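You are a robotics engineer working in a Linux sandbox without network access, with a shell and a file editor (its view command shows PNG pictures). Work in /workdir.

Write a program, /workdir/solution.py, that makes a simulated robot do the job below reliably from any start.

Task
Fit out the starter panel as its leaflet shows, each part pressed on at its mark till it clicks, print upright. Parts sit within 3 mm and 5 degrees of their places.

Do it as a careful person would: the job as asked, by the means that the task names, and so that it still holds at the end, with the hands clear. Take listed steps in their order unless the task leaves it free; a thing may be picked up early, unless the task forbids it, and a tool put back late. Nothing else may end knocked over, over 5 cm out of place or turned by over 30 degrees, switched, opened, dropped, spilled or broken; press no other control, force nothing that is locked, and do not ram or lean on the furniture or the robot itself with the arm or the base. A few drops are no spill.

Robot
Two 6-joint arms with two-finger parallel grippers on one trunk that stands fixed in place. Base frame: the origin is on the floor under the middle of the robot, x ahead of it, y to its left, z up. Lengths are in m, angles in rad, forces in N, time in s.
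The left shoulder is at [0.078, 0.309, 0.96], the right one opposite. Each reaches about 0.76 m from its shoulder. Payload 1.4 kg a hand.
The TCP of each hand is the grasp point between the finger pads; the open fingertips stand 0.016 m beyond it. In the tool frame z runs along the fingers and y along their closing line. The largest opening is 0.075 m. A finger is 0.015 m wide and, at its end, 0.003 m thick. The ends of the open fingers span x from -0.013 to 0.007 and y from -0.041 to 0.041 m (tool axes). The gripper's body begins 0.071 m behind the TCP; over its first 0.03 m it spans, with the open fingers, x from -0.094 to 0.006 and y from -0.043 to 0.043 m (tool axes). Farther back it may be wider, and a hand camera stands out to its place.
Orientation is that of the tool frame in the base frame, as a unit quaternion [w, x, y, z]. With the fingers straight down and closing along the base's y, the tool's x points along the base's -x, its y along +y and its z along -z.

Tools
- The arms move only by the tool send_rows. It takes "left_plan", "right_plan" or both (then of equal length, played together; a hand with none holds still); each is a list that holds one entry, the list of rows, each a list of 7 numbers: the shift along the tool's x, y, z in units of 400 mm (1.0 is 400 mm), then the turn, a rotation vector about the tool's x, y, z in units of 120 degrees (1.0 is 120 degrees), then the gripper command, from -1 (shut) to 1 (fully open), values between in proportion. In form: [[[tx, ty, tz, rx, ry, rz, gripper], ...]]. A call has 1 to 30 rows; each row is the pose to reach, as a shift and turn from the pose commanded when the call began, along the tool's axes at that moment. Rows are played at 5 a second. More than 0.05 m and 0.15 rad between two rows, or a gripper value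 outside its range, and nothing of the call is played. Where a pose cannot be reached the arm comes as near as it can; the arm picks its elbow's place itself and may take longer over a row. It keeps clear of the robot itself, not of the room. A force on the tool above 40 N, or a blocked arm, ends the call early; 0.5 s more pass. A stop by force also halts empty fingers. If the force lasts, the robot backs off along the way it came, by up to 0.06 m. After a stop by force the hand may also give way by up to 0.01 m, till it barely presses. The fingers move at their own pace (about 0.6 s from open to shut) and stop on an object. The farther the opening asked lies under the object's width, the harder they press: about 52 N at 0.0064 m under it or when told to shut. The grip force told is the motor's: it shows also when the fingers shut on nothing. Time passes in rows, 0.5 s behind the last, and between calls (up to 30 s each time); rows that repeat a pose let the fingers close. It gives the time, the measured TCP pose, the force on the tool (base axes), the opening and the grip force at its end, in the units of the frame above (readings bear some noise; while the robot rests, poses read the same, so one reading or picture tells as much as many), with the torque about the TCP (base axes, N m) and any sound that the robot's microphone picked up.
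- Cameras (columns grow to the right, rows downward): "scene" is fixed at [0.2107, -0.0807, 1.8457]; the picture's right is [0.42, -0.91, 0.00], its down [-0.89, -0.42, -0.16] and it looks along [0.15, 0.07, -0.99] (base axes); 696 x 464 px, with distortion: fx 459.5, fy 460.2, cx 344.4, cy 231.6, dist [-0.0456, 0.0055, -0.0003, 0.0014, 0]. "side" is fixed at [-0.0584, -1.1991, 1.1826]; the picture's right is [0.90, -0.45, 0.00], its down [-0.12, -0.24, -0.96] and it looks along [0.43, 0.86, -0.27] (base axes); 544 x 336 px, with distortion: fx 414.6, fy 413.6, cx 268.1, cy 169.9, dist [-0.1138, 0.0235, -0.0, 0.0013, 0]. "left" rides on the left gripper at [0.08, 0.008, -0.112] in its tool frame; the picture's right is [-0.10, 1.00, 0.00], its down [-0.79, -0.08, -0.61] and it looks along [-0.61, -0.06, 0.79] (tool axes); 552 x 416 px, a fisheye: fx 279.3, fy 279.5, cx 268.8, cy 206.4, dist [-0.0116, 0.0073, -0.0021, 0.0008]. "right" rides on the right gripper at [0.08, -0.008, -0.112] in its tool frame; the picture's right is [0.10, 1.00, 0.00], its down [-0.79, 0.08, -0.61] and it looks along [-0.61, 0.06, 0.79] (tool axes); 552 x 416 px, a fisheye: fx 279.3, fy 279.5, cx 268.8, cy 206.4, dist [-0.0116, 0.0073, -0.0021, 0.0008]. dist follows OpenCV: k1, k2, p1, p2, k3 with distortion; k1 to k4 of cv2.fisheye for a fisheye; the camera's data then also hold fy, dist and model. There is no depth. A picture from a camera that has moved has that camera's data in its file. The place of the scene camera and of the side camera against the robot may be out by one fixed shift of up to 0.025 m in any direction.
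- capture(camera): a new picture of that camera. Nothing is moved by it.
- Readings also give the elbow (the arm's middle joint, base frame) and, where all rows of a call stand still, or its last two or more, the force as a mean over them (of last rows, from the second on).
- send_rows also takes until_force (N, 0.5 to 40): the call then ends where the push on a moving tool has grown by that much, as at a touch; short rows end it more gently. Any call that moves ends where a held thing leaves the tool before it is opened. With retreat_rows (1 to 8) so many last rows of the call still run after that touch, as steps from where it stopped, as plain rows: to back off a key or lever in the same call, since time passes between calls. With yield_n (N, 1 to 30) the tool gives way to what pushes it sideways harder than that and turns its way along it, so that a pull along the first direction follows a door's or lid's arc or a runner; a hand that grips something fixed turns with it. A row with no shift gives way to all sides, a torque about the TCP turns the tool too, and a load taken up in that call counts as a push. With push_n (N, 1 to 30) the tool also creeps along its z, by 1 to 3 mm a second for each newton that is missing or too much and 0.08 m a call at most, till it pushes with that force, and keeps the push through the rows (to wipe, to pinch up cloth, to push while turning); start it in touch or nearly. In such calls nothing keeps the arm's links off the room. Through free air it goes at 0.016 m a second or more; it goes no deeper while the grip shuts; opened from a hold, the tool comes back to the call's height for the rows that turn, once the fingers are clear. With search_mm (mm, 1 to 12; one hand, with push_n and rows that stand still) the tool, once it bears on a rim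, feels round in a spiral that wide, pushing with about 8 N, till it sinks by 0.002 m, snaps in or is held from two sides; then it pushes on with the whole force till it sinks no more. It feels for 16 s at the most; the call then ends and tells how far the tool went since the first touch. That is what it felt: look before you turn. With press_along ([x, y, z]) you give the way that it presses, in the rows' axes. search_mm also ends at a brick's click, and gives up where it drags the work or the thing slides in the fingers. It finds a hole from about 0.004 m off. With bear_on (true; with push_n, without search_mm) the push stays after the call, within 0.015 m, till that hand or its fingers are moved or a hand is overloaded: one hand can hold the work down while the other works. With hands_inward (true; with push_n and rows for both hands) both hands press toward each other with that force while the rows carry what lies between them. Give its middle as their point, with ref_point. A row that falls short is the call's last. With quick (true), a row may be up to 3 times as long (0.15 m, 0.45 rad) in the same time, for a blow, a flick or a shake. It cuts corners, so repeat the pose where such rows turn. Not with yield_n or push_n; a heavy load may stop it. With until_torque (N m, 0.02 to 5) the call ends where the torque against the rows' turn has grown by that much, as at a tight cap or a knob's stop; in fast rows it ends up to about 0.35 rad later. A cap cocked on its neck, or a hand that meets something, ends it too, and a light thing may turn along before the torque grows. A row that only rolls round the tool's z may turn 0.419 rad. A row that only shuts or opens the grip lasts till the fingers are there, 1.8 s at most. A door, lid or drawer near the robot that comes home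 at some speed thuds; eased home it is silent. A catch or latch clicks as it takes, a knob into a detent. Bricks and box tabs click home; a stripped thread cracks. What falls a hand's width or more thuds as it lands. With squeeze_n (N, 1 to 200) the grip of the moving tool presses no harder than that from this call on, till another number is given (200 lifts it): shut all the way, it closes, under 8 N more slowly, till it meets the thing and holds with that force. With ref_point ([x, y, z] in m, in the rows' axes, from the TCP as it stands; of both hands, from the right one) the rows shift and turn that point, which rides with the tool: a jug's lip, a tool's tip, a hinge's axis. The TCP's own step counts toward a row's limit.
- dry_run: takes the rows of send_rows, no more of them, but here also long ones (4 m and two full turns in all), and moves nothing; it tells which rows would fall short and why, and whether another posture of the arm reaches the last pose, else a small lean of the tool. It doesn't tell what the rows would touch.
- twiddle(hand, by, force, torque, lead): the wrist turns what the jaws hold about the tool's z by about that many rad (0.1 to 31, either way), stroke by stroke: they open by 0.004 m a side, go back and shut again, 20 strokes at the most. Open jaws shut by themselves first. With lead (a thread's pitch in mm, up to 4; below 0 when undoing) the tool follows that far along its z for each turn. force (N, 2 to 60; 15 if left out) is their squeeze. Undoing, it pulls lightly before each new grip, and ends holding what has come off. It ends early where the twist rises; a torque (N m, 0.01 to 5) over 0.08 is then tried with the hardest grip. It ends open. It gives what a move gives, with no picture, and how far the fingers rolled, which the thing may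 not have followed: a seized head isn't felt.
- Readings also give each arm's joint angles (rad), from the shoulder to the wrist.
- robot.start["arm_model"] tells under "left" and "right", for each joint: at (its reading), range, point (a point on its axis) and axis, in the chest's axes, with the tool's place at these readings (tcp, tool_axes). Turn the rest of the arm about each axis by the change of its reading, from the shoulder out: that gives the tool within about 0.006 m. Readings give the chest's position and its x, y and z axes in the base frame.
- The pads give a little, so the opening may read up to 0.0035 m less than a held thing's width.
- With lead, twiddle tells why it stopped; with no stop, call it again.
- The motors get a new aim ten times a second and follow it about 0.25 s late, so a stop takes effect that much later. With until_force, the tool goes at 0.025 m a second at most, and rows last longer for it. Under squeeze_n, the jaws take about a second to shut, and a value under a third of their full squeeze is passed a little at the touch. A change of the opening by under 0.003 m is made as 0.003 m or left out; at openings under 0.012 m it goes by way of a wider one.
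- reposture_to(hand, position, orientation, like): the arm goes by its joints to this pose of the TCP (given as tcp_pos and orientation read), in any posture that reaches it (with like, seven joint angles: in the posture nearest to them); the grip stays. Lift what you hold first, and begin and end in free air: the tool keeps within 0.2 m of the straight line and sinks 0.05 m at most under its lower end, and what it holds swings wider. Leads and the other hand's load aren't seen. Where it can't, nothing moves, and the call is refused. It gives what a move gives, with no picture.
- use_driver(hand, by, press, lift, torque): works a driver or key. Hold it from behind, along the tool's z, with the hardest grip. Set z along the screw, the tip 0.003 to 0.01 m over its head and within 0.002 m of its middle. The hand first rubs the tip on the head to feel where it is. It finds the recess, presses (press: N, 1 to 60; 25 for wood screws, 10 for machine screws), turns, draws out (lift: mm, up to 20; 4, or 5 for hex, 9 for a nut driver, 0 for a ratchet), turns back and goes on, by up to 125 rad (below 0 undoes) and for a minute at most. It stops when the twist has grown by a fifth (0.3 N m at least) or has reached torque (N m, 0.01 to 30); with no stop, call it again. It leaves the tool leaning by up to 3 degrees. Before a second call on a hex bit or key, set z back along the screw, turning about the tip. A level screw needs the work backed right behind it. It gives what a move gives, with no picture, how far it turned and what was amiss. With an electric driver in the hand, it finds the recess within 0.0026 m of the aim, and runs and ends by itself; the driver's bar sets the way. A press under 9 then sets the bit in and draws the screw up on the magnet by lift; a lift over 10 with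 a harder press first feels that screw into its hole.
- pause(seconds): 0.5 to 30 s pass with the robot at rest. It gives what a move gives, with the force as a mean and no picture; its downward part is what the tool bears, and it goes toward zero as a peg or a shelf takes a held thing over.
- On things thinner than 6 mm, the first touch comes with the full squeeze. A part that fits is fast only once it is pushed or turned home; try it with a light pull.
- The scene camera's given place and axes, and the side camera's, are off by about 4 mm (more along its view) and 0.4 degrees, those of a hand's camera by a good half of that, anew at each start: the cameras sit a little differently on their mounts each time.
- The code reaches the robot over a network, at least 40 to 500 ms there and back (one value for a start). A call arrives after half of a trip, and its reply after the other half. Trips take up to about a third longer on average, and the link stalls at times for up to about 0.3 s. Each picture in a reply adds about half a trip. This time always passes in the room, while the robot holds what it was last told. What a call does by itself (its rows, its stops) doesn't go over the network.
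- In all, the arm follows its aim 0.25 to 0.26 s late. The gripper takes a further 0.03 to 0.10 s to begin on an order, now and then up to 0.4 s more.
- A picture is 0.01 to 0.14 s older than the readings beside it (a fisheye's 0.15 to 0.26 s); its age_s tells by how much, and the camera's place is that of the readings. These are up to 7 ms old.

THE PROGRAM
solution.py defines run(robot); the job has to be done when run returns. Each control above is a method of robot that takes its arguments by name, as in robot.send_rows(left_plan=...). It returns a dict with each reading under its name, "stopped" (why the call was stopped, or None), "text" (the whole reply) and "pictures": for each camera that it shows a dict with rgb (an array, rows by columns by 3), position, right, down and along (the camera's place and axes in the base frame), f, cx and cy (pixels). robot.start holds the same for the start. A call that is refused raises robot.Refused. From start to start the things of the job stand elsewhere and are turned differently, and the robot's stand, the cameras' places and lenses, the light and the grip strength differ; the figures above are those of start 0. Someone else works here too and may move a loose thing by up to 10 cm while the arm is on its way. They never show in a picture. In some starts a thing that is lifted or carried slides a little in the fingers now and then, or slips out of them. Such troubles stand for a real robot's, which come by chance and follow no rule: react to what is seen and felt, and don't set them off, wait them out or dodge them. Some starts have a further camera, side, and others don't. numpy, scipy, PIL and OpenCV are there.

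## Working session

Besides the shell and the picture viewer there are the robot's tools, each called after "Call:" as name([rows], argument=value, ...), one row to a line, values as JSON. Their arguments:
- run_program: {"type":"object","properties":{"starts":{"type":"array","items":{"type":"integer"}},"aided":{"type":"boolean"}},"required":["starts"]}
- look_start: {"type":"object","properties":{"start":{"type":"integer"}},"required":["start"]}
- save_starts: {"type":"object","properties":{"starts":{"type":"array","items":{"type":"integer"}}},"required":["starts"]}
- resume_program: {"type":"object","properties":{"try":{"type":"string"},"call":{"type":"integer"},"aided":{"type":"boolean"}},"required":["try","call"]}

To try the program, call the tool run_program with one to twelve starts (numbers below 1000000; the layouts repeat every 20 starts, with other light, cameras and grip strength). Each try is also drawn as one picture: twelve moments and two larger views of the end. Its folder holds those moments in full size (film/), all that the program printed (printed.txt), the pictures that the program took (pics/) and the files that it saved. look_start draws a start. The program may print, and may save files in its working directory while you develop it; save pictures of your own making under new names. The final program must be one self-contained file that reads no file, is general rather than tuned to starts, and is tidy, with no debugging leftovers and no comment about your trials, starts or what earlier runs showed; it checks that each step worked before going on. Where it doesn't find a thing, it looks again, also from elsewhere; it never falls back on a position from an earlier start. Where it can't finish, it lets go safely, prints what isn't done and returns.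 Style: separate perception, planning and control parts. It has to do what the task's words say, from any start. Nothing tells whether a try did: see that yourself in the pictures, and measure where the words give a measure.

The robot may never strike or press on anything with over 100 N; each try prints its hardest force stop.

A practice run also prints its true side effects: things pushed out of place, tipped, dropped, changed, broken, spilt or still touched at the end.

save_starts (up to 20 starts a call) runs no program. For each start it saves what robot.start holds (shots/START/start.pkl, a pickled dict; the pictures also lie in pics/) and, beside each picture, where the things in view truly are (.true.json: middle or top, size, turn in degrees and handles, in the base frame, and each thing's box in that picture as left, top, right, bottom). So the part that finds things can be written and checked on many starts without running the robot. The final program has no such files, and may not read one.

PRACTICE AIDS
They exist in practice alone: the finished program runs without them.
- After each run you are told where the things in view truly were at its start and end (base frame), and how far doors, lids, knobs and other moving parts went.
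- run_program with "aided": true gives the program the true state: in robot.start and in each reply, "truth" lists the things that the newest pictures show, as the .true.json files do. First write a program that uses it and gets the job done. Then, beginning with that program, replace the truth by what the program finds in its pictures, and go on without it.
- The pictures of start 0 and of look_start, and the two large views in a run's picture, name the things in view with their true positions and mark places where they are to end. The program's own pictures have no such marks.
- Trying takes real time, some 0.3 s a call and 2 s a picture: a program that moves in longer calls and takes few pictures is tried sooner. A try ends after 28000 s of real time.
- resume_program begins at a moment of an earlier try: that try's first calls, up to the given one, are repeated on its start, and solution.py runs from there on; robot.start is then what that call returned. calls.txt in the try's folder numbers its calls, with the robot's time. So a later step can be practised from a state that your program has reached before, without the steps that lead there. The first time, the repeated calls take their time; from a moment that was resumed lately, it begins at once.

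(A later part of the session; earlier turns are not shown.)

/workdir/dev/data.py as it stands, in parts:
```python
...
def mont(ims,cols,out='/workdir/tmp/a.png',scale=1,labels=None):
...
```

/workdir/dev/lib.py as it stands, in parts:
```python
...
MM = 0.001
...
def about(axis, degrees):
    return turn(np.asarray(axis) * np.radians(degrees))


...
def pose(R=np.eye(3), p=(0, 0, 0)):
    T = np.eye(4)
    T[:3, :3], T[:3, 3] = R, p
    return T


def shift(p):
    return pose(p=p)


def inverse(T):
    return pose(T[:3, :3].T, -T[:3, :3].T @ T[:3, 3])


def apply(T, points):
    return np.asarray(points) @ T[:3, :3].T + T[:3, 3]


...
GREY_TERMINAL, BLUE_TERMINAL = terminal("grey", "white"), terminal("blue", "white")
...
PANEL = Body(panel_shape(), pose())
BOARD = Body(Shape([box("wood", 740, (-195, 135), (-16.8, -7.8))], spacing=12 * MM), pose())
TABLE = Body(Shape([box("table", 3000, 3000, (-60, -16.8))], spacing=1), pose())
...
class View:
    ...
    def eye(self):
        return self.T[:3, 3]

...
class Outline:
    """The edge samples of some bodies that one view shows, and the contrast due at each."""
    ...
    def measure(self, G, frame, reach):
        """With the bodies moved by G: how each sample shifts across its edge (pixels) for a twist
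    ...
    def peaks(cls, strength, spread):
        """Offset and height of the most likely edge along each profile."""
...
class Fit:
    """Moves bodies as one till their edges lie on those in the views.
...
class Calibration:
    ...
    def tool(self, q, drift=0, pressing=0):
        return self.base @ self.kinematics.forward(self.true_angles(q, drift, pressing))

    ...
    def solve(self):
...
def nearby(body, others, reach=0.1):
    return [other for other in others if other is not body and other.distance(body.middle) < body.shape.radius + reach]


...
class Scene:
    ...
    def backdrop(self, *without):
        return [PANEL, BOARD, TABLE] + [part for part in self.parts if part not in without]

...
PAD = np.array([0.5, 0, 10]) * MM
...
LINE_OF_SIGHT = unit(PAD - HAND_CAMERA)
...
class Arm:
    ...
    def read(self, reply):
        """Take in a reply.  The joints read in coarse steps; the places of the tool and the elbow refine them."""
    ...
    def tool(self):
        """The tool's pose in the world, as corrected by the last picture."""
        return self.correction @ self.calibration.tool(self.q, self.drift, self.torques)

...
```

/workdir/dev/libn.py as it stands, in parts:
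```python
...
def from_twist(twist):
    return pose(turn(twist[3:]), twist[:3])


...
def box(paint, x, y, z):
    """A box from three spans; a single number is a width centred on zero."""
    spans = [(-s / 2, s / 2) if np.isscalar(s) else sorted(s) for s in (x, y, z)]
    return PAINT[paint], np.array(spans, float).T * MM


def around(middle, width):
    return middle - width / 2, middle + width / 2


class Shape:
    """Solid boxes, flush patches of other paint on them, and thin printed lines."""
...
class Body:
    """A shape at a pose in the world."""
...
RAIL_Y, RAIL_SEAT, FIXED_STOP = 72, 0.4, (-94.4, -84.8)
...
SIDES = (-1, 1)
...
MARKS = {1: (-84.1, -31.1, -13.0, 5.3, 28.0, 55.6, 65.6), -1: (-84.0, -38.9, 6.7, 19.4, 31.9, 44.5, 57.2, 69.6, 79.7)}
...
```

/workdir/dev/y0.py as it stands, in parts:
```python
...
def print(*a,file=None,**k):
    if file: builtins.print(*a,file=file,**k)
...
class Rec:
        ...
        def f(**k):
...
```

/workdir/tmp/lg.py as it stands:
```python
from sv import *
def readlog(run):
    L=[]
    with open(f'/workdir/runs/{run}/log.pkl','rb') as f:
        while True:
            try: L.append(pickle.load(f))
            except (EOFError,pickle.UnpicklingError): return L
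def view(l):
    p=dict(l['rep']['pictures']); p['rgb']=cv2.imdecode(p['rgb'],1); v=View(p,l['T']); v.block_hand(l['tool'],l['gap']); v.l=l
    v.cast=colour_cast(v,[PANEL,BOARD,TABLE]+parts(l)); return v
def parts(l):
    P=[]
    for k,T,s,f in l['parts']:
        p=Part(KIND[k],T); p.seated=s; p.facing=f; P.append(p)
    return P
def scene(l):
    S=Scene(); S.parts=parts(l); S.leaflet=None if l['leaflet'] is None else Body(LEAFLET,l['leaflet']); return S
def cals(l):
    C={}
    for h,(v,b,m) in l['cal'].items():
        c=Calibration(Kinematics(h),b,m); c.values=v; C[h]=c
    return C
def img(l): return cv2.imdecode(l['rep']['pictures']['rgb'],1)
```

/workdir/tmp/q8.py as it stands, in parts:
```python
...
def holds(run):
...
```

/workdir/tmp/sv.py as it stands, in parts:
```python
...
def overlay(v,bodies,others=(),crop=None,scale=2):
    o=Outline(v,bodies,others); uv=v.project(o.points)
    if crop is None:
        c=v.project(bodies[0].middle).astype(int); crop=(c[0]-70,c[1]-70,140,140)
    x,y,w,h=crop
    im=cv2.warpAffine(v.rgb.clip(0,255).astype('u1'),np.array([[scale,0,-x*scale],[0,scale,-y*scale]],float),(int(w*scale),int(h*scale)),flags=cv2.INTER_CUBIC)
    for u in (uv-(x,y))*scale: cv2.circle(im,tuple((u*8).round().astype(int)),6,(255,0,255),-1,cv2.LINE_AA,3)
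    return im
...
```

```bash
cd /workdir/tmp; cat > q9.py <<'E'
from lg import *
ims=[];lab=[]
for s in sys.argv[1:]:
    if 'start' in s: L=readlog(s); continue
    for n in map(int,s.split(',')):
        while 'T' not in L[n]: n+=1
        l=L[n]; v=view(l); P=parts(l); ims.append(overlay(v,[PANEL,BOARD]+P,[TABLE],(0,0,552,416),1.5)); lab.append('%d m%.2f'%(n,l['match'])); print(n,v.eye*1000,l['tool'][:3,2])
mont(ims,2,labels=lab)
E
python q9.py 013_start4 950 013_start37 975; grep -n "STEP 11" -A22 ../runs/013_start4/out.txt | head -30 | cut -c1-170
```

```text
950 [204.51 -65.52  48.36] [-0.79  0.   -0.61]
980 [200.33 -65.4   46.59] [-0.79  0.   -0.62]
476:STEP 11 blue terminal right down cost 15.5 at [ 374.8 -107.    -5.1] up [-1.   0.1 -0.1] z [-0.1  0.1 -1. ] pad [-3.6  0.  21.1] y [0. 1. 0.] # 904 cpu 152 min 43
477-f1.1     #907 m0.99 e1.2      confirm blue terminal 0.78 moved 3.7 13.5
478-  SETBACK the blue terminal isn't where it was
479-  SEARCH [ 378.3 -106.9   -4. ] []
480-f1.3     #909 m0.64 e1.7f2.6     #911 m0.67 e1.4f0.7     #913 m0.63 e1.9f2.4     #915 m0.75 e1.1f0.9     #917 m0.71 e0.7      confirm end stop 0.85 moved 0.6 0.2
481-      confirm green terminal 0.77 moved 0.4 0.3
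482-      confirm orange relay 0.70 moved 0.5 0.3
483-      confirm blue terminal 0.82 moved 0.6 2.5
484:STEP 11 blue terminal right down cost 15.5 at [ 377.9 -107.1   -4.4] up [-1.   0.1 -0.3] z [-0.3 -0.  -1. ] pad [-3.6  0.  16. ] y [0. 1. 0.] # 917 cpu 159 min 43
485-f1.5     #919 m0.98 e0.5      confirm blue terminal 0.79 moved 0.5 1.8
486-f1.2 1.2     #921 m0.99 e1.0      confirm blue terminal 0.74 moved 0.2 0.4
487-f0.4 0.5    gap 49.0 of 49.8
488-f0.8     #925 m0.97 e0.3      load ['0.84'] [ 0.2  0.   0.2 -3.2 39.   0.9] chi 83
489-   then False 14.3 [308.9 -30.   -1.9] z [ 0. -0. -1.]
490-f2.4 f1.6 1.6     #928 m0.96 e0.6      load ['0.84'] [  0.1   0.    0.3   0.7 -29.6  -0.9] chi 11
491-   at [  0.9  -0.7   0.7  -4.4 -28.8  -6.2] 1.8
492-f0.7     #934 m0.99 e0.3      confirm blue terminal 0.84 moved 1.9 2.3
493:STEP 11 blue terminal right down cost 11.7 at [328.9 -35.8  -1.9] up [-1.  0. -0.] z [-0.6  0.  -0.8] pad [-3.6  0.  21.1] y [0. 1. 0.] # 934 cpu 165 min 44
494-f0.8     #936 m0.99 e1.0      confirm blue terminal 0.83 moved 0.5 0.1
495-f2.2 2.3     #938 m0.99 e0.5      confirm blue terminal 0.81 moved 0.1 0.2
496-f2.8 2.9 3.1 3.1 3.0    gap 49.0 of 49.8
497-f1.5     #945 m0.98 e0.6      load ['0.89'] [ 0.9  0.  -0.7 -1.1  9.8 -0. ] chi 30
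498-   then True 8.3 [ 50.7 -72.    0.4] z [-0.8  0.  -0.6]
499-f3.4     #948 m0.69 e0.6      load ['0.88'] [-0.3 -0.   0.6 -1.4 -1.3 -0.5] chi 3
500-   goal [-0.7  0.   0.   0.   0.   0. ] leeway 0.1
501-f2.0 2.0     #950 m0.58 e0.6      load ['0.87'] [-0.2 -0.   0.4  0.4  2.9  0.2] chi 2
502-   at [ 0.9  0.3  1.5 -3.  -1.5 -5.9] 1.8
503-f2.4 2.2 1.8 1.1 0.4     #955 m0.57 e1.0      load ['0.85'] [-0.   0.   0.1 -1.3 11.2  1.6] chi 1
504-   at [-0.5  0.7  1.3  4.6 -0.5  3.8] 0.4
505-   snug True
```

View /workdir/tmp/a.png

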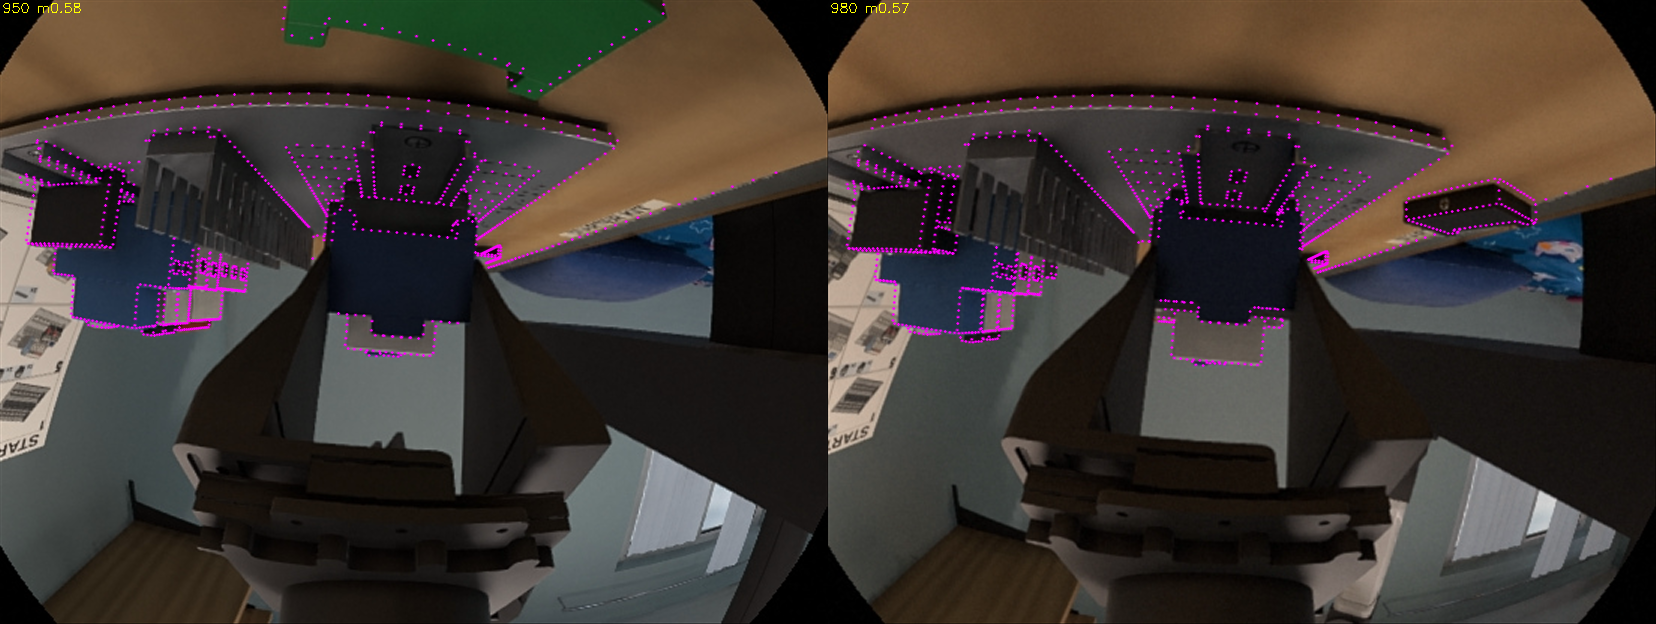

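```bash
cd /workdir/tmp; python q4.py 013_start4 880,903 945,958 1128,1142 013_start37 968,983 013_start22 112,127 | grep seen | cut -c1-110; python - <<'E'
from q8 import *
for run,ns in (('013_start4',(934,936,938,945)),):
    L=readlog(run); c=[t for t in L[0]['rep']['truth'] if t['name']=='rail contactor'][0]['centre']; W=pose(about(Z,-90),(c[0]+.055,c[1]-.185,.7368))
    for n in ns:
        p=[p for p in parts(L[n]) if p.kind is BLUE_TERMINAL][0]; t=[t for t in L[n]['rep']['truth'] if t['name']=='blue terminal'][0]
        print(n,p.middle*1000,apply(inverse(W),t['centre'])*1000,t)
E
```

```text
880   seen [270.9  50.2  47.3] mid [291.7  53.3  26.2] true [290.9  53.0  25.7] -49.0 90 
883   seen [ 15.3   1.3  47.5] mid [ 15.0   1.3  47.5] true [ 14.9   2.0  46.7] -90.0 0 
885   seen [  5.1   1.0  14.4] mid [  5.0   1.0  14.4] true [  5.9   2.0  13.7] -90.0 1 
891   seen [ -0.5   1.9  10.1] mid [ -0.6   1.9  10.1] true [  0.9   2.0   9.7] -90.0 1 
893   seen [ -0.6  -0.0   7.4] mid [ -0.7   0.1   7.4] true [  0.9  -0.0   6.7] -90.0 1 
895   seen [ -0.9   0.0   6.6] mid [ -1.0   0.1   6.6] true [  0.9  -0.0   5.7] -90.0 1 
897   seen [ -0.8  -0.1   6.0] mid [ -0.9   0.1   6.0] true [  0.9  -0.0   4.7] -90.0 1 
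899   seen [ -1.0  -0.1   4.4] mid [ -1.0   0.0   4.4] true [  0.9  -0.0   3.7] -90.0 1 
945   seen [256.9  35.7  49.0] mid [278.0  35.3  27.7] true [277.3  36.0  26.7] 10.0 90 
948   seen [ 12.6   0.7  49.9] mid [ 12.5   0.7  49.9] true [ 13.3   2.0  49.7] -90.0 1 
950   seen [  5.6   0.3  16.4] mid [  5.5   0.4  16.4] true [  7.3   1.0  15.7] -90.0 1 
955   seen [  0.3   2.2  10.7] mid [  0.3   2.1  10.7] true [  2.3   2.0   9.7] -89.0 1 
957   seen [  1.4  -0.5   5.4] mid [  1.3  -0.4   5.4] true [  3.3  -0.0   4.7] -89.0 1 
1131   seen [218.5  40.7  47.2] mid [239.2  36.9  25.7] true [238.7  37.0  25.7] -29.0 90 
1134   seen [ 10.8  -0.2  48.4] mid [ 10.9  -0.2  48.4] true [ 12.7  -0.0  47.7] -90.0 1 
1136   seen [  5.9  -0.7  15.7] mid [  5.9  -0.7  15.7] true [  8.7  -0.0  14.7] -90.0 1 
1139   seen [  0.9   1.3   9.2] mid [  0.9   1.3   9.2] true [  3.7   2.0   7.7] -90.0 1 
1141   seen [  1.8  -0.7   5.4] mid [  1.6  -0.6   5.4] true [  4.7  -0.0   4.7] -90.0 1 
968   seen [260.7 -18.3  47.5] mid [281.4 -21.9  26.5] true [280.3 -22.0  25.7] -95.0 90 
972   seen [ 12.5   3.0  48.4] mid [ 12.5   3.0  48.4] true [ 14.3   3.0  47.7] -90.0 0 
974   seen [  4.6   1.1  15.3] mid [  4.5   1.1  15.3] true [  6.3   1.0  14.7] -91.0 0 
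980   seen [ -0.3   0.9   8.6] mid [ -0.4   0.8   8.6] true [  2.3   1.0   7.7] -90.0 0 
982   seen [  0.3  -0.3   5.1] mid [  0.1  -0.3   5.1] true [  3.3  -0.0   3.7] -90.0 1 
112   seen [ 12.9   2.1  47.3] mid [ 12.4   2.0  47.3] true [ 13.8   2.0  46.9] -90.0 0 
114   seen [  5.5   0.6  15.7] mid [  5.6   0.9  15.7] true [  6.8   1.0  14.9] -90.0 1 
121   seen [ -0.9   0.7  10.0] mid [ -0.9   0.4  10.0] true [  0.8  -0.0   9.9] -89.0 1 
123   seen [ -0.7   0.8   9.9] mid [ -0.7   0.5   9.9] true [  0.8  -0.0   9.9] -90.0 1 
126   seen [ -0.5  -0.1   7.2] mid [ -0.6  -0.3   7.2] true [  0.8  -0.0   6.9] -90.0 1 
934 [330.2 -36.5 -0.6] [328.0 -35.0 -1.8] {'name': 'blue terminal', 'centre': [0.358, -0.328, 0.735], 'size': [0.012, 0.05, 0.042], 'yaw': 3.0, 'tilt': 90, 'foot_top_z': [0.729, 0.741]}
936 [328.9 -35.8 -1.9] [328.0 -35.0 -1.8] {'name': 'blue terminal', 'centre': [0.358, -0.328, 0.735], 'size': [0.012, 0.05, 0.042], 'yaw': 3.0, 'tilt': 90, 'foot_top_z': [0.729, 0.741]}
938 [328.5 -35.8 -1.7] [328.0 -35.0 -1.8] {'name': 'blue terminal', 'centre': [0.358, -0.328, 0.735], 'size': [0.012, 0.05, 0.042], 'yaw': 3.0, 'tilt': 90, 'foot_top_z': [0.729, 0.741]}
945 [329.0 -36.8 48.1] [328.0 -36.0 48.2] {'name': 'blue terminal', 'centre': [0.357, -0.328, 0.785], 'size': [0.012, 0.05, 0.042], 'yaw': 10.0, 'tilt': 90, 'foot_top_z': [0.779, 0.791]}
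```

```bash
cd /workdir/tmp; cat > q10.py <<'E'
from lg import *
ims=[]
for run,n,dx in (('013_start4',955,2.),('013_start37',980,2.6)):
    l=readlog(run)[n]; v=view(l); P=parts(l)
    for d in (0,1):
        v.T=shift(d*np.array([dx,0,-.3])*MM)@l['T']; v.rgb=255*(img(l).astype('f4')/255)**.6
        ims.append(overlay(v,[PANEL,BOARD],[TABLE]+P,(170,50,200,100),4))
mont(ims,2)
E
python q10.py
```

```text
(no output)
```

View /workdir/tmp/a.png

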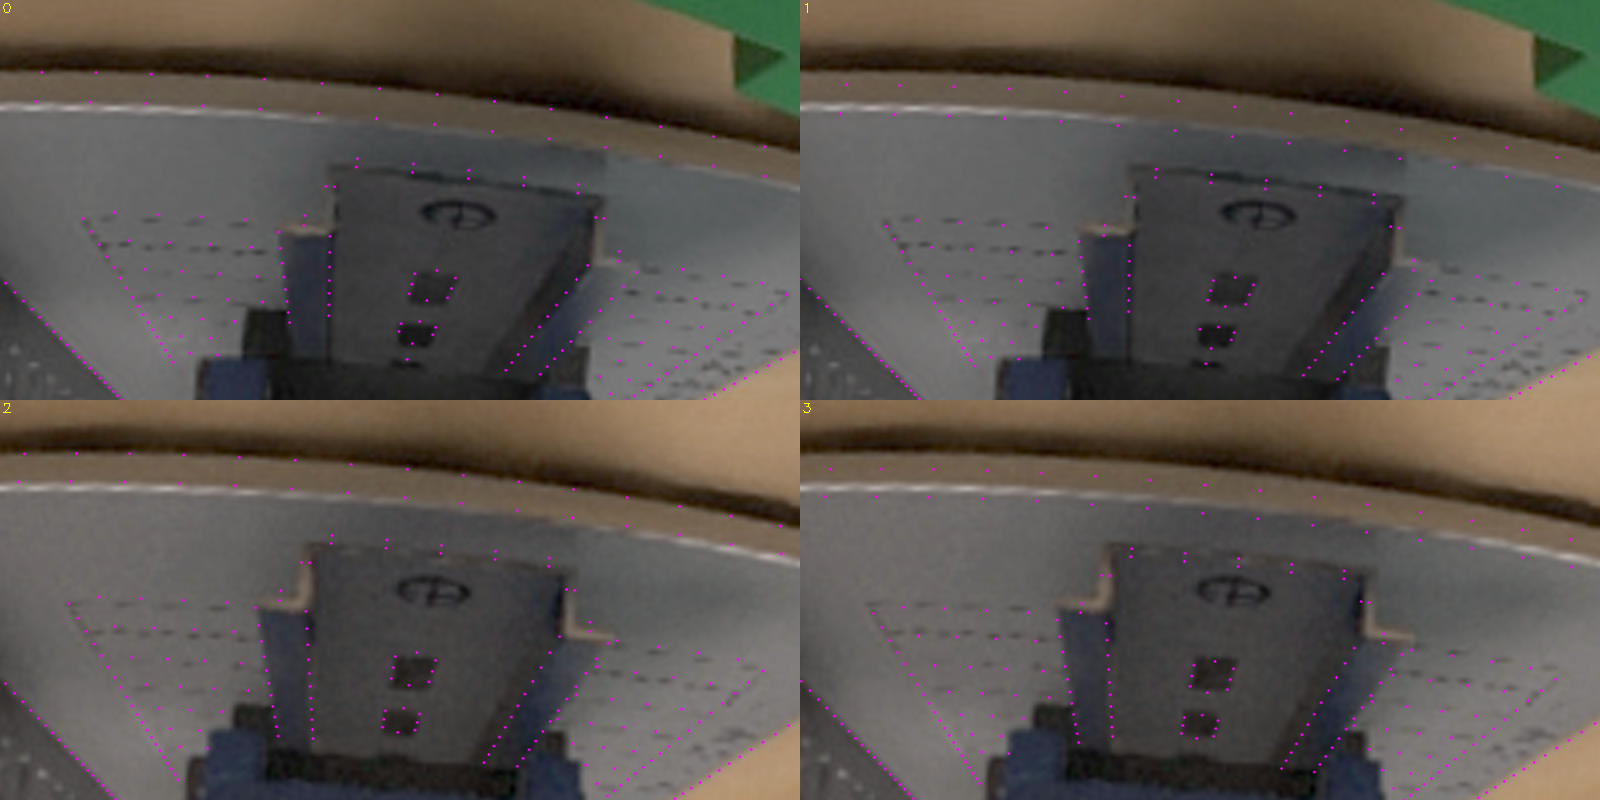

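```bash
cd /workdir/tmp; cat > q11.py <<'E'
from lg import *
S=PANEL.shape; planes=sorted({(k,round(v*1000,1)) for k in range(3) for v in np.r_[S.lo[:,k],S.hi[:,k],BOARD.shape.lo[:,k],BOARD.shape.hi[:,k]]}-{(2,0.0)})
def acc(run):
    L=[l for l in readlog(run) if 'T' in l and l['match']>.45 and not l['torques'].any()]; n=len(planes); H=np.zeros((n,n)); g=np.zeros(n); last=np.zeros(3)
    for l in L:
        if np.linalg.norm(l['T'][:3,3]-last)<.02: continue
        last=l['T'][:3,3]; v=view(l); o=Outline(v,[PANEL,BOARD],[TABLE]+parts(l))
        if len(o.points)<150: continue
        J,s=o.measure(pose(),pose(),5); off,h=Outline.peaks(s,2.); tr=o.weight*np.clip((h-.12)/.3,0,1)
        A=np.array([J[:,k]*(np.abs(o.points[:,k]*1000-c)<.06)*(np.abs(o.tangents[:,k])<.5)*~o.printed for k,c in planes]).T
        w=tr/(1+(off/1.5)**2)**2/(.16*max(3,tr.sum()/60)); Jc=o.measure(pose(),v.T,1)[0]
        C=np.linalg.inv(Jc.T@(w[:,None]*Jc)+np.diag([1/.004**2]*3+[1/.02**2]*3)); B=A.T@(w[:,None]*Jc)
        H+=A.T@(w[:,None]*A)-B@C@B.T; g+=A.T@(w*off)-B@C@(Jc.T@(w*off))
    return H,g
R=[acc(r) for r in sys.argv[1:]]; P=np.eye(len(planes))/.001**2
sol=[np.linalg.solve(H+P,g)*1000 for H,g in R]; Hs=sum(H for H,g in R); al=np.linalg.solve(Hs+P,sum(g for H,g in R))*1000; sd=np.sqrt(np.diag(np.linalg.inv(Hs+P)))*1000
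for i,(k,c) in enumerate(planes):
    if abs(al[i])>.12: print('xyz'[k],c,'%.2f ±%.2f'%(al[i],sd[i]),np.round([s[i] for s in sol],1))
E
python q11.py 013_start4 013_start20 013_start22 013_start37
```

```text
x -370.0 -0.23 ±0.07 [-0.4  0.1 -0.3 -0.2]
x -109.5 -0.31 ±0.02 [-0.3 -0.3 -0.5 -0.3]
x -100.0 -0.30 ±0.03 [-0.3 -0.2 -0.5 -0.1]
x -95.0 -0.26 ±0.03 [-0.2 -0.1 -0.3 -0.3]
x -94.4 -0.17 ±0.03 [-0.2 -0.  -0.3 -0.2]
x -69.0 -0.15 ±0.09 [-0.  -0.1 -0.2 -0.2]
x -55.2 -0.19 ±0.08 [-0.2 -0.1 -0.1 -0.2]
x -44.0 -0.22 ±0.07 [-0.1 -0.1 -0.2 -0.3]
x -30.2 -0.18 ±0.07 [-0.2 -0.1 -0.1 -0.2]
x -19.0 -0.20 ±0.07 [-0.1 -0.1 -0.3 -0.2]
x -5.2 -0.13 ±0.08 [-0.2 -0.1 -0.1 -0.1]
x 6.0 -0.14 ±0.07 [-0.2 -0.1 -0.2 -0.1]
x 31.0 -0.16 ±0.07 [-0.2 -0.1 -0.2 -0.2]
x 56.0 -0.17 ±0.06 [-0.2 -0.1 -0.2 -0.2]
x 95.0 -0.29 ±0.04 [-0.1 -0.3 -0.5 -0.3]
x 100.0 -0.33 ±0.03 [-0.1 -0.3 -0.4 -0.4]
x 109.5 -0.18 ±0.02 [-0.1 -0.1 -0.3 -0.2]
x 370.0 -0.50 ±0.09 [ 0.  -0.7 -0.8 -0.6]
y -195.0 0.36 ±0.04 [0.1 0.5 0.4 0.4]
y -85.2 0.32 ±0.03 [0.3 0.3 0.3 0.4]
y -84.4 -0.17 ±0.02 [-0.2 -0.2 -0.2 -0.2]
y -59.6 0.28 ±0.02 [0.3 0.3 0.3 0.3]
y -58.8 -0.33 ±0.03 [-0.4 -0.3 -0.3 -0.4]
y -11.0 -0.74 ±0.12 [-0.5 -0.4 -1.  -0.9]
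y 11.0 0.78 ±0.09 [0.6 0.6 1.1 0.8]
y 48.2 0.17 ±0.03 [0.  0.3 0.  0.2]
y 58.8 0.22 ±0.04 [0.1 0.2 0.4 0.2]
y 74.5 0.12 ±0.03 [0.1 0.1 0.1 0.1]
y 84.4 0.33 ±0.03 [0.4 0.2 0.3 0.4]
y 85.2 -0.22 ±0.04 [-0.2 -0.3 -0.2 -0.2]
y 125.6 -0.13 ±0.02 [-0.  -0.1 -0.2 -0.2]
y 135.0 -0.19 ±0.03 [-0.1 -0.1 -0.2 -0.2]
z -16.8 0.84 ±0.11 [0.6 1.  0.5 0.4]
z -7.8 0.36 ±0.04 [0.2 0.4 0.4 0.3]
z -3.0 0.86 ±0.02 [0.5 0.9 1.5 1. ]
z 1.5 -0.70 ±0.05 [-0.7 -0.6 -0.7 -0.6]
z 6.3 0.50 ±0.03 [0.6 0.4 0.5 0.5]
z 7.3 -0.18 ±0.02 [-0.1 -0.2 -0.2 -0.2]
```

```bash
cd /workdir/tmp; cat > q11.py <<'E'
from lg import *
import libn
P0=dict(pxl=-110.,pxh=110.,pyl=-125.6,pyh=125.6,pzt=-.6,pzb=-3.5,rxl=-100.2,rxh=99.7,rz=.9,fzt=7.2,fzb=6.4,fy=17.3,wi=12.5,wo=13.1,sx=-62.2,sl=13.7,stl=-94.5,sth=-84.8,stz=33.2,dxl=-95.2,dxh=94.8,dz=.9,di=11.4,do=12.4,bz=-7.8,bx=0,byl=-195,byh=135)
def shapes(p):
    solids=[box("steel",(p['pxl'],p['pxh']),(p['pyl'],p['pyh']),(p['pzb'],p['pzt'])),box("slate",(p['dxl'],p['dxh']),2*p['do'],(p['pzt'],p['dz']))]; patches,lines=[],[]; R=(p['rxl'],p['rxh']); D=(p['dxl'],p['dxh'])
    for side in SIDES:
        y,marks=side*RAIL_Y,MARKS[side]
        solids+=[box("steel",R,around(y,2*p['wo']),(p['pzt'],p['rz'])),box("black",(p['stl'],p['sth']),around(y,47.5),(1,p['stz'])),box("slate",D,(side*p['di'],side*p['do']),(p['pzt'],6.5)),box("unknown",D,(side*p['di'],side*p['do']),(6.5,30))]
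        patches+=[box("ink",around(p['sx']+25*k,p['sl']),around(y,5),(p['rz']-.4,p['rz'])) for k in range(6)]
        for e in SIDES:
            solids+=[box("steel",R,(y+e*p['wi'],y+e*p['wo']),(p['pzt'],p['fzb'])),box("steel",R,(y+e*p['wi'],y+e*p['fy']),(p['fzb'],p['fzt']))]
            lines+=[((marks[0],y+e*41.7,0),(marks[-1],y+e*41.7,0))]+[((x,y+e*20,0),(x,y+e*40,0)) for x in marks]
    return [Body(Shape(solids,patches,lines,spacing=5*MM),pose()),Body(Shape([box("wood",around(p['bx'],740),(p['byl'],p['byh']),(-16.8,p['bz']))],spacing=12*MM),pose())]
from scipy.spatial import cKDTree
LL=[]
for run in sys.argv[1:]:
    last=np.zeros(3)
    for l in readlog(run):
        if 'T' in l and l['match']>.45 and not l['torques'].any() and np.linalg.norm(l['T'][:3,3]-last)>(.03 if l['T'][2,3]>.1 else .003): last=l['T'][:3,3]; LL.append(l)
p=dict(P0); names=list(p)
for it in range(3):
    B=shapes(p); pts=np.vstack([b.shape.edge_points for b in B]); D=[]
    for k in names:
        q=np.vstack([b.shape.edge_points for b in shapes({**p,k:p[k]+.01})]); d=(q[cKDTree(q).query(pts)[1]]-pts)/1e-5; D.append(d*(np.abs(d).max(1,keepdims=True)<2.1))
    D=np.array(D); tree=cKDTree(pts); n=len(names); H=np.zeros((n,n)); g=np.zeros(n); M=[]
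    for l in LL:
        v=view(l); o=Outline(v,B,[TABLE]+parts(l))
        if len(o.points)<150: continue
        J,s=o.measure(pose(),pose(),5); off,h=Outline.peaks(s,2.); tr=o.weight*np.clip((h-.12)/.3,0,1)
        A=np.einsum('pnk,nk->np',D[:,tree.query(o.points)[1]],J[:,:3]); Jc=o.measure(pose(),v.T,1)[0]; st=np.zeros(6)
        for _ in range(3):
            w=tr/(1+((off-Jc@st)/1.2)**2)**2/(.16*max(3,tr.sum()/60)); C=np.linalg.inv(Jc.T@(w[:,None]*Jc)+np.diag([1/.002**2]*3+[1/.01**2]*3)); st=C@Jc.T@(w*off)
        Bm=A.T@(w[:,None]*Jc); H+=A.T@(w[:,None]*A)-Bm@C@Bm.T; g+=A.T@(w*off)-Bm@st; l['T']=v.T@from_twist(-st); M.append(tr@np.exp(-.5*((off-Jc@st)/.7)**2)/o.weight.sum())
    d=np.linalg.solve(H+np.eye(n)/.001**2,g)*1000
    for k,x in zip(names,d): p[k]+=1.3*x
    print(len(M),'%.4f'%np.mean(M),' '.join('%s=%.2f'%kv for kv in p.items()))
E
python q11.py 013_start4 013_start20 013_start22 013_start37
```

```text
672 0.7371 pxl=-109.74 pxh=109.51 pyl=-125.75 pyh=125.55 pzt=-0.70 pzb=-3.34 rxl=-100.31 rxh=99.53 rz=0.78 fzt=6.88 fzb=6.61 fy=17.35 wi=12.63 wo=12.80 sx=-62.21 sl=13.80 stl=-94.49 sth=-84.69 stz=33.12 dxl=-95.03 dxh=94.45 dz=-0.21 di=11.90 do=12.03 bz=-7.75 bx=-0.27 byl=-194.72 byh=134.79
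674 0.7365 pxl=-109.68 pxh=109.53 pyl=-125.72 pyh=125.51 pzt=-0.63 pzb=-3.15 rxl=-100.46 rxh=99.55 rz=0.81 fzt=6.85 fzb=6.75 fy=17.37 wi=12.67 wo=12.71 sx=-62.20 sl=13.78 stl=-94.50 sth=-84.69 stz=33.12 dxl=-95.10 dxh=94.38 dz=-0.03 di=12.02 do=12.12 bz=-7.73 bx=-0.27 byl=-194.71 byh=134.78
673 0.7361 pxl=-109.67 pxh=109.53 pyl=-125.69 pyh=125.52 pzt=-0.65 pzb=-2.98 rxl=-100.60 rxh=99.51 rz=0.74 fzt=6.95 fzb=6.75 fy=17.36 wi=12.77 wo=12.58 sx=-62.20 sl=13.78 stl=-94.49 sth=-84.66 stz=33.09 dxl=-95.02 dxh=94.22 dz=-0.33 di=12.02 do=12.08 bz=-7.73 bx=-0.26 byl=-194.67 byh=134.79
```

```bash
cd /workdir/tmp; cat > q12.py <<'E'
from q8 import *
src=open('q11.py').read().split('from scipy')[0]; exec(src)
HS=[h for r in ('013_start4','013_start20','013_start22','013_start37') for h in holds(r)]
base=dict(P0,pxl=-109.8,pxh=109.7,pyl=-125.7,pyh=125.5,pzt=-.65,pzb=-3.5,rxl=-100.3,rxh=99.6,rz=.8,fzt=7.1,fzb=6.3,wi=12.4,wo=13.1,dz=.8,di=11.2,do=12.3,dxl=-95.1,dxh=94.6,bx=-.2,byl=-194.8,byh=134.8,stl=-94.5,sth=-84.7,stz=33.1)
for name,B in (('old',[PANEL,BOARD]),('new',shapes(base)),('new2',shapes(dict(base,pzb=-3.7,pzt=-.8,pxh=109.9,pxl=-110))),('new3',shapes(dict(base,pzb=-3.)))):
    E={'L':[],'R':[],'lean':[]}; M=[]
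    for h in HS:
        e=[]
        for l in h[1:5]:
            if l['true'] is None or abs(l['true'][0])>.1 or l['torques'].any(): continue
            v=view(l); P=parts(l); f=Fit([v],B,[TABLE]+P,v.T,np.array([.0015]*3+[.008]*3)); d=apply(inverse(f.G)@l['held_T'],P[l['load']].shape.middle)-l['true'] if 'held_T' in l else np.ones(3)
            if np.linalg.norm(d)<.006: e.append(d); M.append(f.match)
        if e: E['lean' if l['tool'][2,2]>-.8 else l['cam'][0].upper()].append(np.mean(e,0)*1000)
    print(name,'%.3f'%np.mean(M),*['%s n%d %s sd %s'%(k,len(e),np.mean(e,0),np.std(e,0)) for k,e in E.items()])
E
python q12.py
```

```text
old 0.814 L n42 [ 0.4 -0.1 -0.3] sd [ 0.6  0.5  0.5] R n14 [-0.1  0.2  0.3] sd [ 0.6  0.3  0.8] lean n6 [-1.6 -0.2  0.6] sd [ 0.9  0.3  0.2]
new 0.813 L n42 [ 0.5 -0.2 -0.5] sd [ 0.6  0.5  0.5] R n14 [-0.1  0.2 -0.0] sd [ 0.6  0.3  0.8] lean n6 [-1.5 -0.3  0.2] sd [ 0.8  0.3  0.1]
new2 0.809 L n42 [ 0.5 -0.2 -0.5] sd [ 0.6  0.5  0.5] R n14 [-0.1  0.2 -0.0] sd [ 0.6  0.3  0.8] lean n6 [-1.4 -0.2  0.1] sd [ 0.7  0.3  0.1]
new3 0.808 L n42 [ 0.5 -0.2 -0.5] sd [ 0.6  0.5  0.5] R n14 [-0.1  0.2 -0.0] sd [ 0.6  0.3  0.8] lean n6 [-2.0 -0.3  0.2] sd [ 1.1  0.3  0.1]
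```

```bash
cd /workdir/tmp; cat > q13.py <<'E'
from q8 import *
for run in sys.argv[1:]:
  for h in holds(run):
    k=KIND[h[0]['parts'][h[0]['load']][0]]; prev=apply(inverse(h[0]['tool'])@h[0]['parts'][h[0]['load']][1],k.shape.middle); pl=h[0]
    for i,l in enumerate(h):
        if l['true'] is None: continue
        m=apply(inverse(l['tool']),l['true'])
        if np.linalg.norm(m-prev)>.0028: print(run[-2:],k.name[-8:],i,pl['n'],l['n'],'d',(m-prev)*1000,'down',-l['tool'][2,:3],'err',(apply(l.get('held_T',pose()),k.shape.middle)-l['true'])*1000,'F' if l['torques'].any() or pl['torques'].any() else '','gap %.1f %.1f'%(pl['gap']*1000,l['gap']*1000))
        prev=m; pl=l
E
python q13.py 013_start4 013_start20 013_start22 013_start37
```

```text
t4  breaker 13 196 203 d [-2.8  2.9 -4.3] down [ 0.1 -0.0  1.0] err [-2.5 -3.2 -3.8]  gap 44.5 44.5
t4  breaker 14 203 206 d [ 2.9 -3.0  3.6] down [ 0.1  0.0  1.0] err [ 0.1 -0.4  0.1]  gap 44.5 44.5
t4 timer 0 228 228 d [ 0.6 -2.5  1.3] down [-0.0  0.1  1.0] err [-2.6 -0.3  1.5]  gap 44.5 44.5
t4 y socket 3 397 399 d [ 2.6 -2.7 -0.3] down [ 0.3  0.0  1.0] err [ 2.7  1.1 -0.8]  gap 57.4 57.4
t4 end stop 0 520 520 d [ 3.1  1.3 -2.7] down [ 0.7 -0.0  0.7] err [-3.4  0.9  1.4]  gap 47.1 47.1
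t4 end stop 1 520 524 d [-2.9 -1.4  1.4] down [-0.7  0.0  0.7] err [ 0.2  0.3 -0.3]  gap 47.1 47.1
t4 end stop 2 540 542 d [ 2.1 -1.4  3.1] down [ 0.0  0.0  1.0] err [-1.2  2.3  4.8]  gap 9.1 9.1
t4 end stop 3 542 550 d [-2.2  1.7 -3.4] down [-0.0  0.0  1.0] err [ 0.4  0.1  1.5]  gap 9.1 9.1
t4 terminal 0 753 753 d [ 1.9 -1.2  8.1] down [ 0.0 -0.0  1.0] err [-1.1 -0.3  3.9]  gap 49.0 49.0
t4 terminal 0 1046 1046 d [ 2.4  1.1 -1.0] down [ 0.3  0.0  1.0] err [ 2.3  1.9 -0.2]  gap 11.0 11.0
20  breaker 0 102 102 d [ 4.1  0.1  8.3] down [ 0.6  0.2  0.8] err [200.0 -159.0 -29.3]  gap 45.4 45.4
20  breaker 1 102 105 d [ 0.3  2.1 -11.3] down [ 0.4  0.2  0.9] err [ 4.2  4.8 -3.4]  gap 45.4 45.2
20  breaker 2 105 108 d [-0.5 -1.3  5.1] down [ 0.6  0.0  0.8] err [ 3.4  0.7  0.6]  gap 45.2 45.0
20 timer 1 344 348 d [-0.6  0.4  3.6] down [-0.0  0.0  1.0] err [ 0.2  0.1  0.5]  gap 44.2 44.4
20 timer 0 369 369 d [ 3.9 -1.0 -1.0] down [-0.3 -0.1  1.0] err [-0.1  0.1 -0.0]  gap 44.8 44.8
20 timer 1 389 391 d [-3.4 -1.4  6.2] down [-0.3 -0.0  1.0] err [-0.4  0.9  2.8]  gap 44.2 44.2
20 timer 1 440 444 d [ 0.8  0.4  7.6] down [-0.3 -0.0  1.0] err [ 0.3 -0.4  1.0]  gap 44.2 44.2
20 terminal 0 805 805 d [ 9.3  0.9  4.5] down [ 0.8  0.0  0.6] err [ 1.3  0.5  0.8]  gap 48.6 48.6
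22 terminal 0 1004 1004 d [ 1.2  1.8 -2.2] down [-0.0  0.0  1.0] err [ 1.6  1.4 -1.6]  gap 11.2 11.2
22 terminal 1 1064 1069 d [ 0.1  0.5  3.4] down [ 0.0  0.0  1.0] err [-0.5  0.1  1.1]  gap 11.2 11.2
37 ad relay 10 668 670 d [ 1.0 -0.0  3.8] down [ 0.3  0.0  1.0] err [-1.0  0.1  3.4] F gap 41.6 41.6
37 ad relay 11 670 677 d [-0.8  0.4 -3.6] down [ 0.3  0.0  1.0] err [-1.2  0.6 -0.2] F gap 41.6 41.6
37 terminal 1 833 836 d [-2.6  1.3  0.7] down [-0.0 -0.0  1.0] err [-0.3  0.2 -0.0]  gap 48.9 48.9
37 terminal 1 860 863 d [-2.8  0.9  0.8] down [-0.0 -0.0  1.0] err [-0.7 -0.1 -0.1]  gap 48.9 48.9
37 terminal 1 1143 1146 d [-1.7  1.9  1.3] down [-0.0 -0.0  1.0] err [-0.0  0.4  0.1]  gap 48.9 48.9
```

```bash
cd /workdir/tmp; cat > q14.py <<'E'
from q8 import *
HS=[(r,h) for r in ('013_start4','013_start20','013_start22','013_start37') for h in holds(r)]
def cov(tr,los,ry,sag,tool):
    a=np.r_[LINE_OF_SIGHT,0,0,0]; b=np.r_[np.cross(LINE_OF_SIGHT,Y),0,0,0]; s=np.r_[tool[2,:3]*(1,0,1),0,0,0]
    return np.diag([0,.6*MM,0,.012,ry,.012])**2+MM**2*(los**2*np.outer(a,a)+tr**2*np.outer(b,b)+sag**2*np.outer(s,s))
OPT={'old':([(1.4,1.4,.035,0),(4,4,.1,0),(10,10,.25,0)],.62),'a':([(1.4,.7,.035,0),(1.4,.7,.08,6),(8,5,.25,6)],2),'b':([(1.4,.4,.035,0),(1.4,.4,.08,6),(8,3,.25,6)],2)}
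R={k:[] for k in OPT}; N=[]
for r,h in HS:
    ls=[l for l in h[:5] if not l['torques'].any()]
    if len(ls)<3 or ls[2]['true'] is None or abs(ls[2]['true'][0])>.1: continue
    V=[view(l) for l in ls]; W=[]
    for name,(C,stop) in OPT.items():
        G=inverse(h[0]['tool'])@h[0]['parts'][h[0]['load']][1]; e=[]
        for i,(l,v) in enumerate(zip(ls,V)):
            S=scene(l); p=S.parts[l['load']]; p.T=l['tool']@G; pad=l['tool']@shift(PAD); fits=[]
            for c in C:
                fits.append(Fit([v],[p],nearby(p,S.backdrop()),pad,cov(*c,l['tool'])))
                if fits[-1].match>stop: break
            f=max(fits,key=lambda f:f.match-.04*fits.index(f)); w=getattr(fits[0],'weight',np.zeros(1)).sum(); W.append(w)
            if f.match>.3 and (name=='old' or w>15): G=inverse(l['tool'])@pad@from_twist((1 if i==0 or f.twist@f.information@f.twist>9 else .35)*f.twist)@inverse(pad)@p.T
            if i>1 and l['true'] is not None: e.append(apply(l['tool']@G,p.shape.middle)-l['true'])
        R[name].append(np.median(e,0)*1000)
    if max(np.abs(R[k][-1]).max() for k in R)>1.6 or min(W)<20: print(r[-2:],h[0]['n'],p.kind.name[-8:],*[R[k][-1] for k in R],np.array(W[:len(ls)]).astype(int))
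for k,e in R.items(): print(k,np.sqrt(np.mean(np.square(e),0))*10)
E
python q14.py
```

```text
t4 393 y socket [ 0.2  0.0 -0.9] [ 0.0 -0.0 -0.7] [-0.3 -0.1 -0.5] [96 86  0 96 49]
t4 422 y socket [ 0.4  0.3 -0.9] [ 0.3  0.4 -0.9] [ 0.2  0.4 -0.8] [96 74  0 96 40]
t4 450 y socket [ 1.2  0.0 -0.8] [ 1.0  0.0 -0.7] [ 0.7 -0.1 -0.4] [96 93  0 96 42]
t4 478 y socket [ 1.0 -0.4 -0.5] [ 0.7 -0.3 -0.3] [ 0.9 -0.4 -0.5] [96 72 11  0 87]
t4 688 terminal [ 0.3 -0.5 -1.0] [ 4.8 -0.5 -0.5] [ 0.8 -0.5 -0.3] [68 68 27  5  5]
t4 880 terminal [-1.5 -0.1  0.6] [-1.7 -0.1  0.6] [-2.1 -0.2  0.6] [49 48 40 39 39]
t4 945 terminal [-1.9 -0.4  0.7] [-2.0 -0.4  0.6] [-2.2 -0.4  0.6] [51 51 51 50 50]
t4 1131 terminal [-2.8 -0.7  0.9] [-2.8 -0.7  0.9] [-2.9 -0.7  0.9] [50 50 50 50 50]
22 552 terminal [ 0.8  0.1  0.2] [ 0.8  0.1  0.3] [ 0.7  0.1  0.3] [62 49 23  0 44]
22 585 terminal [ 1.2  0.1 -0.7] [ 0.9  0.1 -0.2] [ 0.7  0.1 -0.0] [62 62 23  0 44]
22 615 terminal [ 0.8  0.2 -0.4] [ 0.5  0.3  0.1] [ 0.3  0.3  0.4] [62 62 23  0 57]
22 651 terminal [ 1.0  0.2 -0.7] [ 0.8  0.2 -0.3] [ 0.7  0.2 -0.1] [63 63 23  0 45]
22 727 terminal [ 1.1 -0.2 -1.5] [ 1.1 -0.1  0.4] [ 0.9 -0.1  0.6] [61 61 37 30  5]
37 457 y socket [ 1.0  0.0 -0.4] [ 0.8 -0.0 -0.4] [ 0.7  0.0 -0.3] [97 78 30 11 10]
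37 542 end stop [ 1.6  0.1 -0.2] [ 1.4  0.1  0.1] [ 1.2  0.1  0.3] [51 51 20 20 13]
37 747 terminal [ 0.2  0.0  0.2] [ 0.2  0.1  0.3] [ 0.1  0.1  0.5] [61 64 24  0 46]
37 773 terminal [-0.2 -0.1  0.2] [-0.3 -0.1  0.4] [-0.4 -0.1  0.6] [63 59 24  0 45]
37 805 terminal [-0.2 -0.0  0.2] [-0.2 -0.0  0.4] [ 4.3  0.3  2.6] [63 63 23  0 45]
37 833 terminal [ 0.0  0.1 -0.4] [-0.1  0.1 -0.2] [-0.1  0.1 -0.4] [63 59 24  0 45]
37 968 terminal [-2.6 -0.3  0.9] [-2.5 -0.3  0.9] [-2.5 -0.3  0.9] [62 63 62 62 61]
37 1066 terminal [ 0.4 -2.0 -0.9] [ 0.4 -2.0 -1.0] [ 0.4 -2.0 -1.1] [68 68 44 41 41]
old [ 8.6  4.4  6.0]
a [10.3  4.3  4.7]
b [10.0  4.3  5.7]
```

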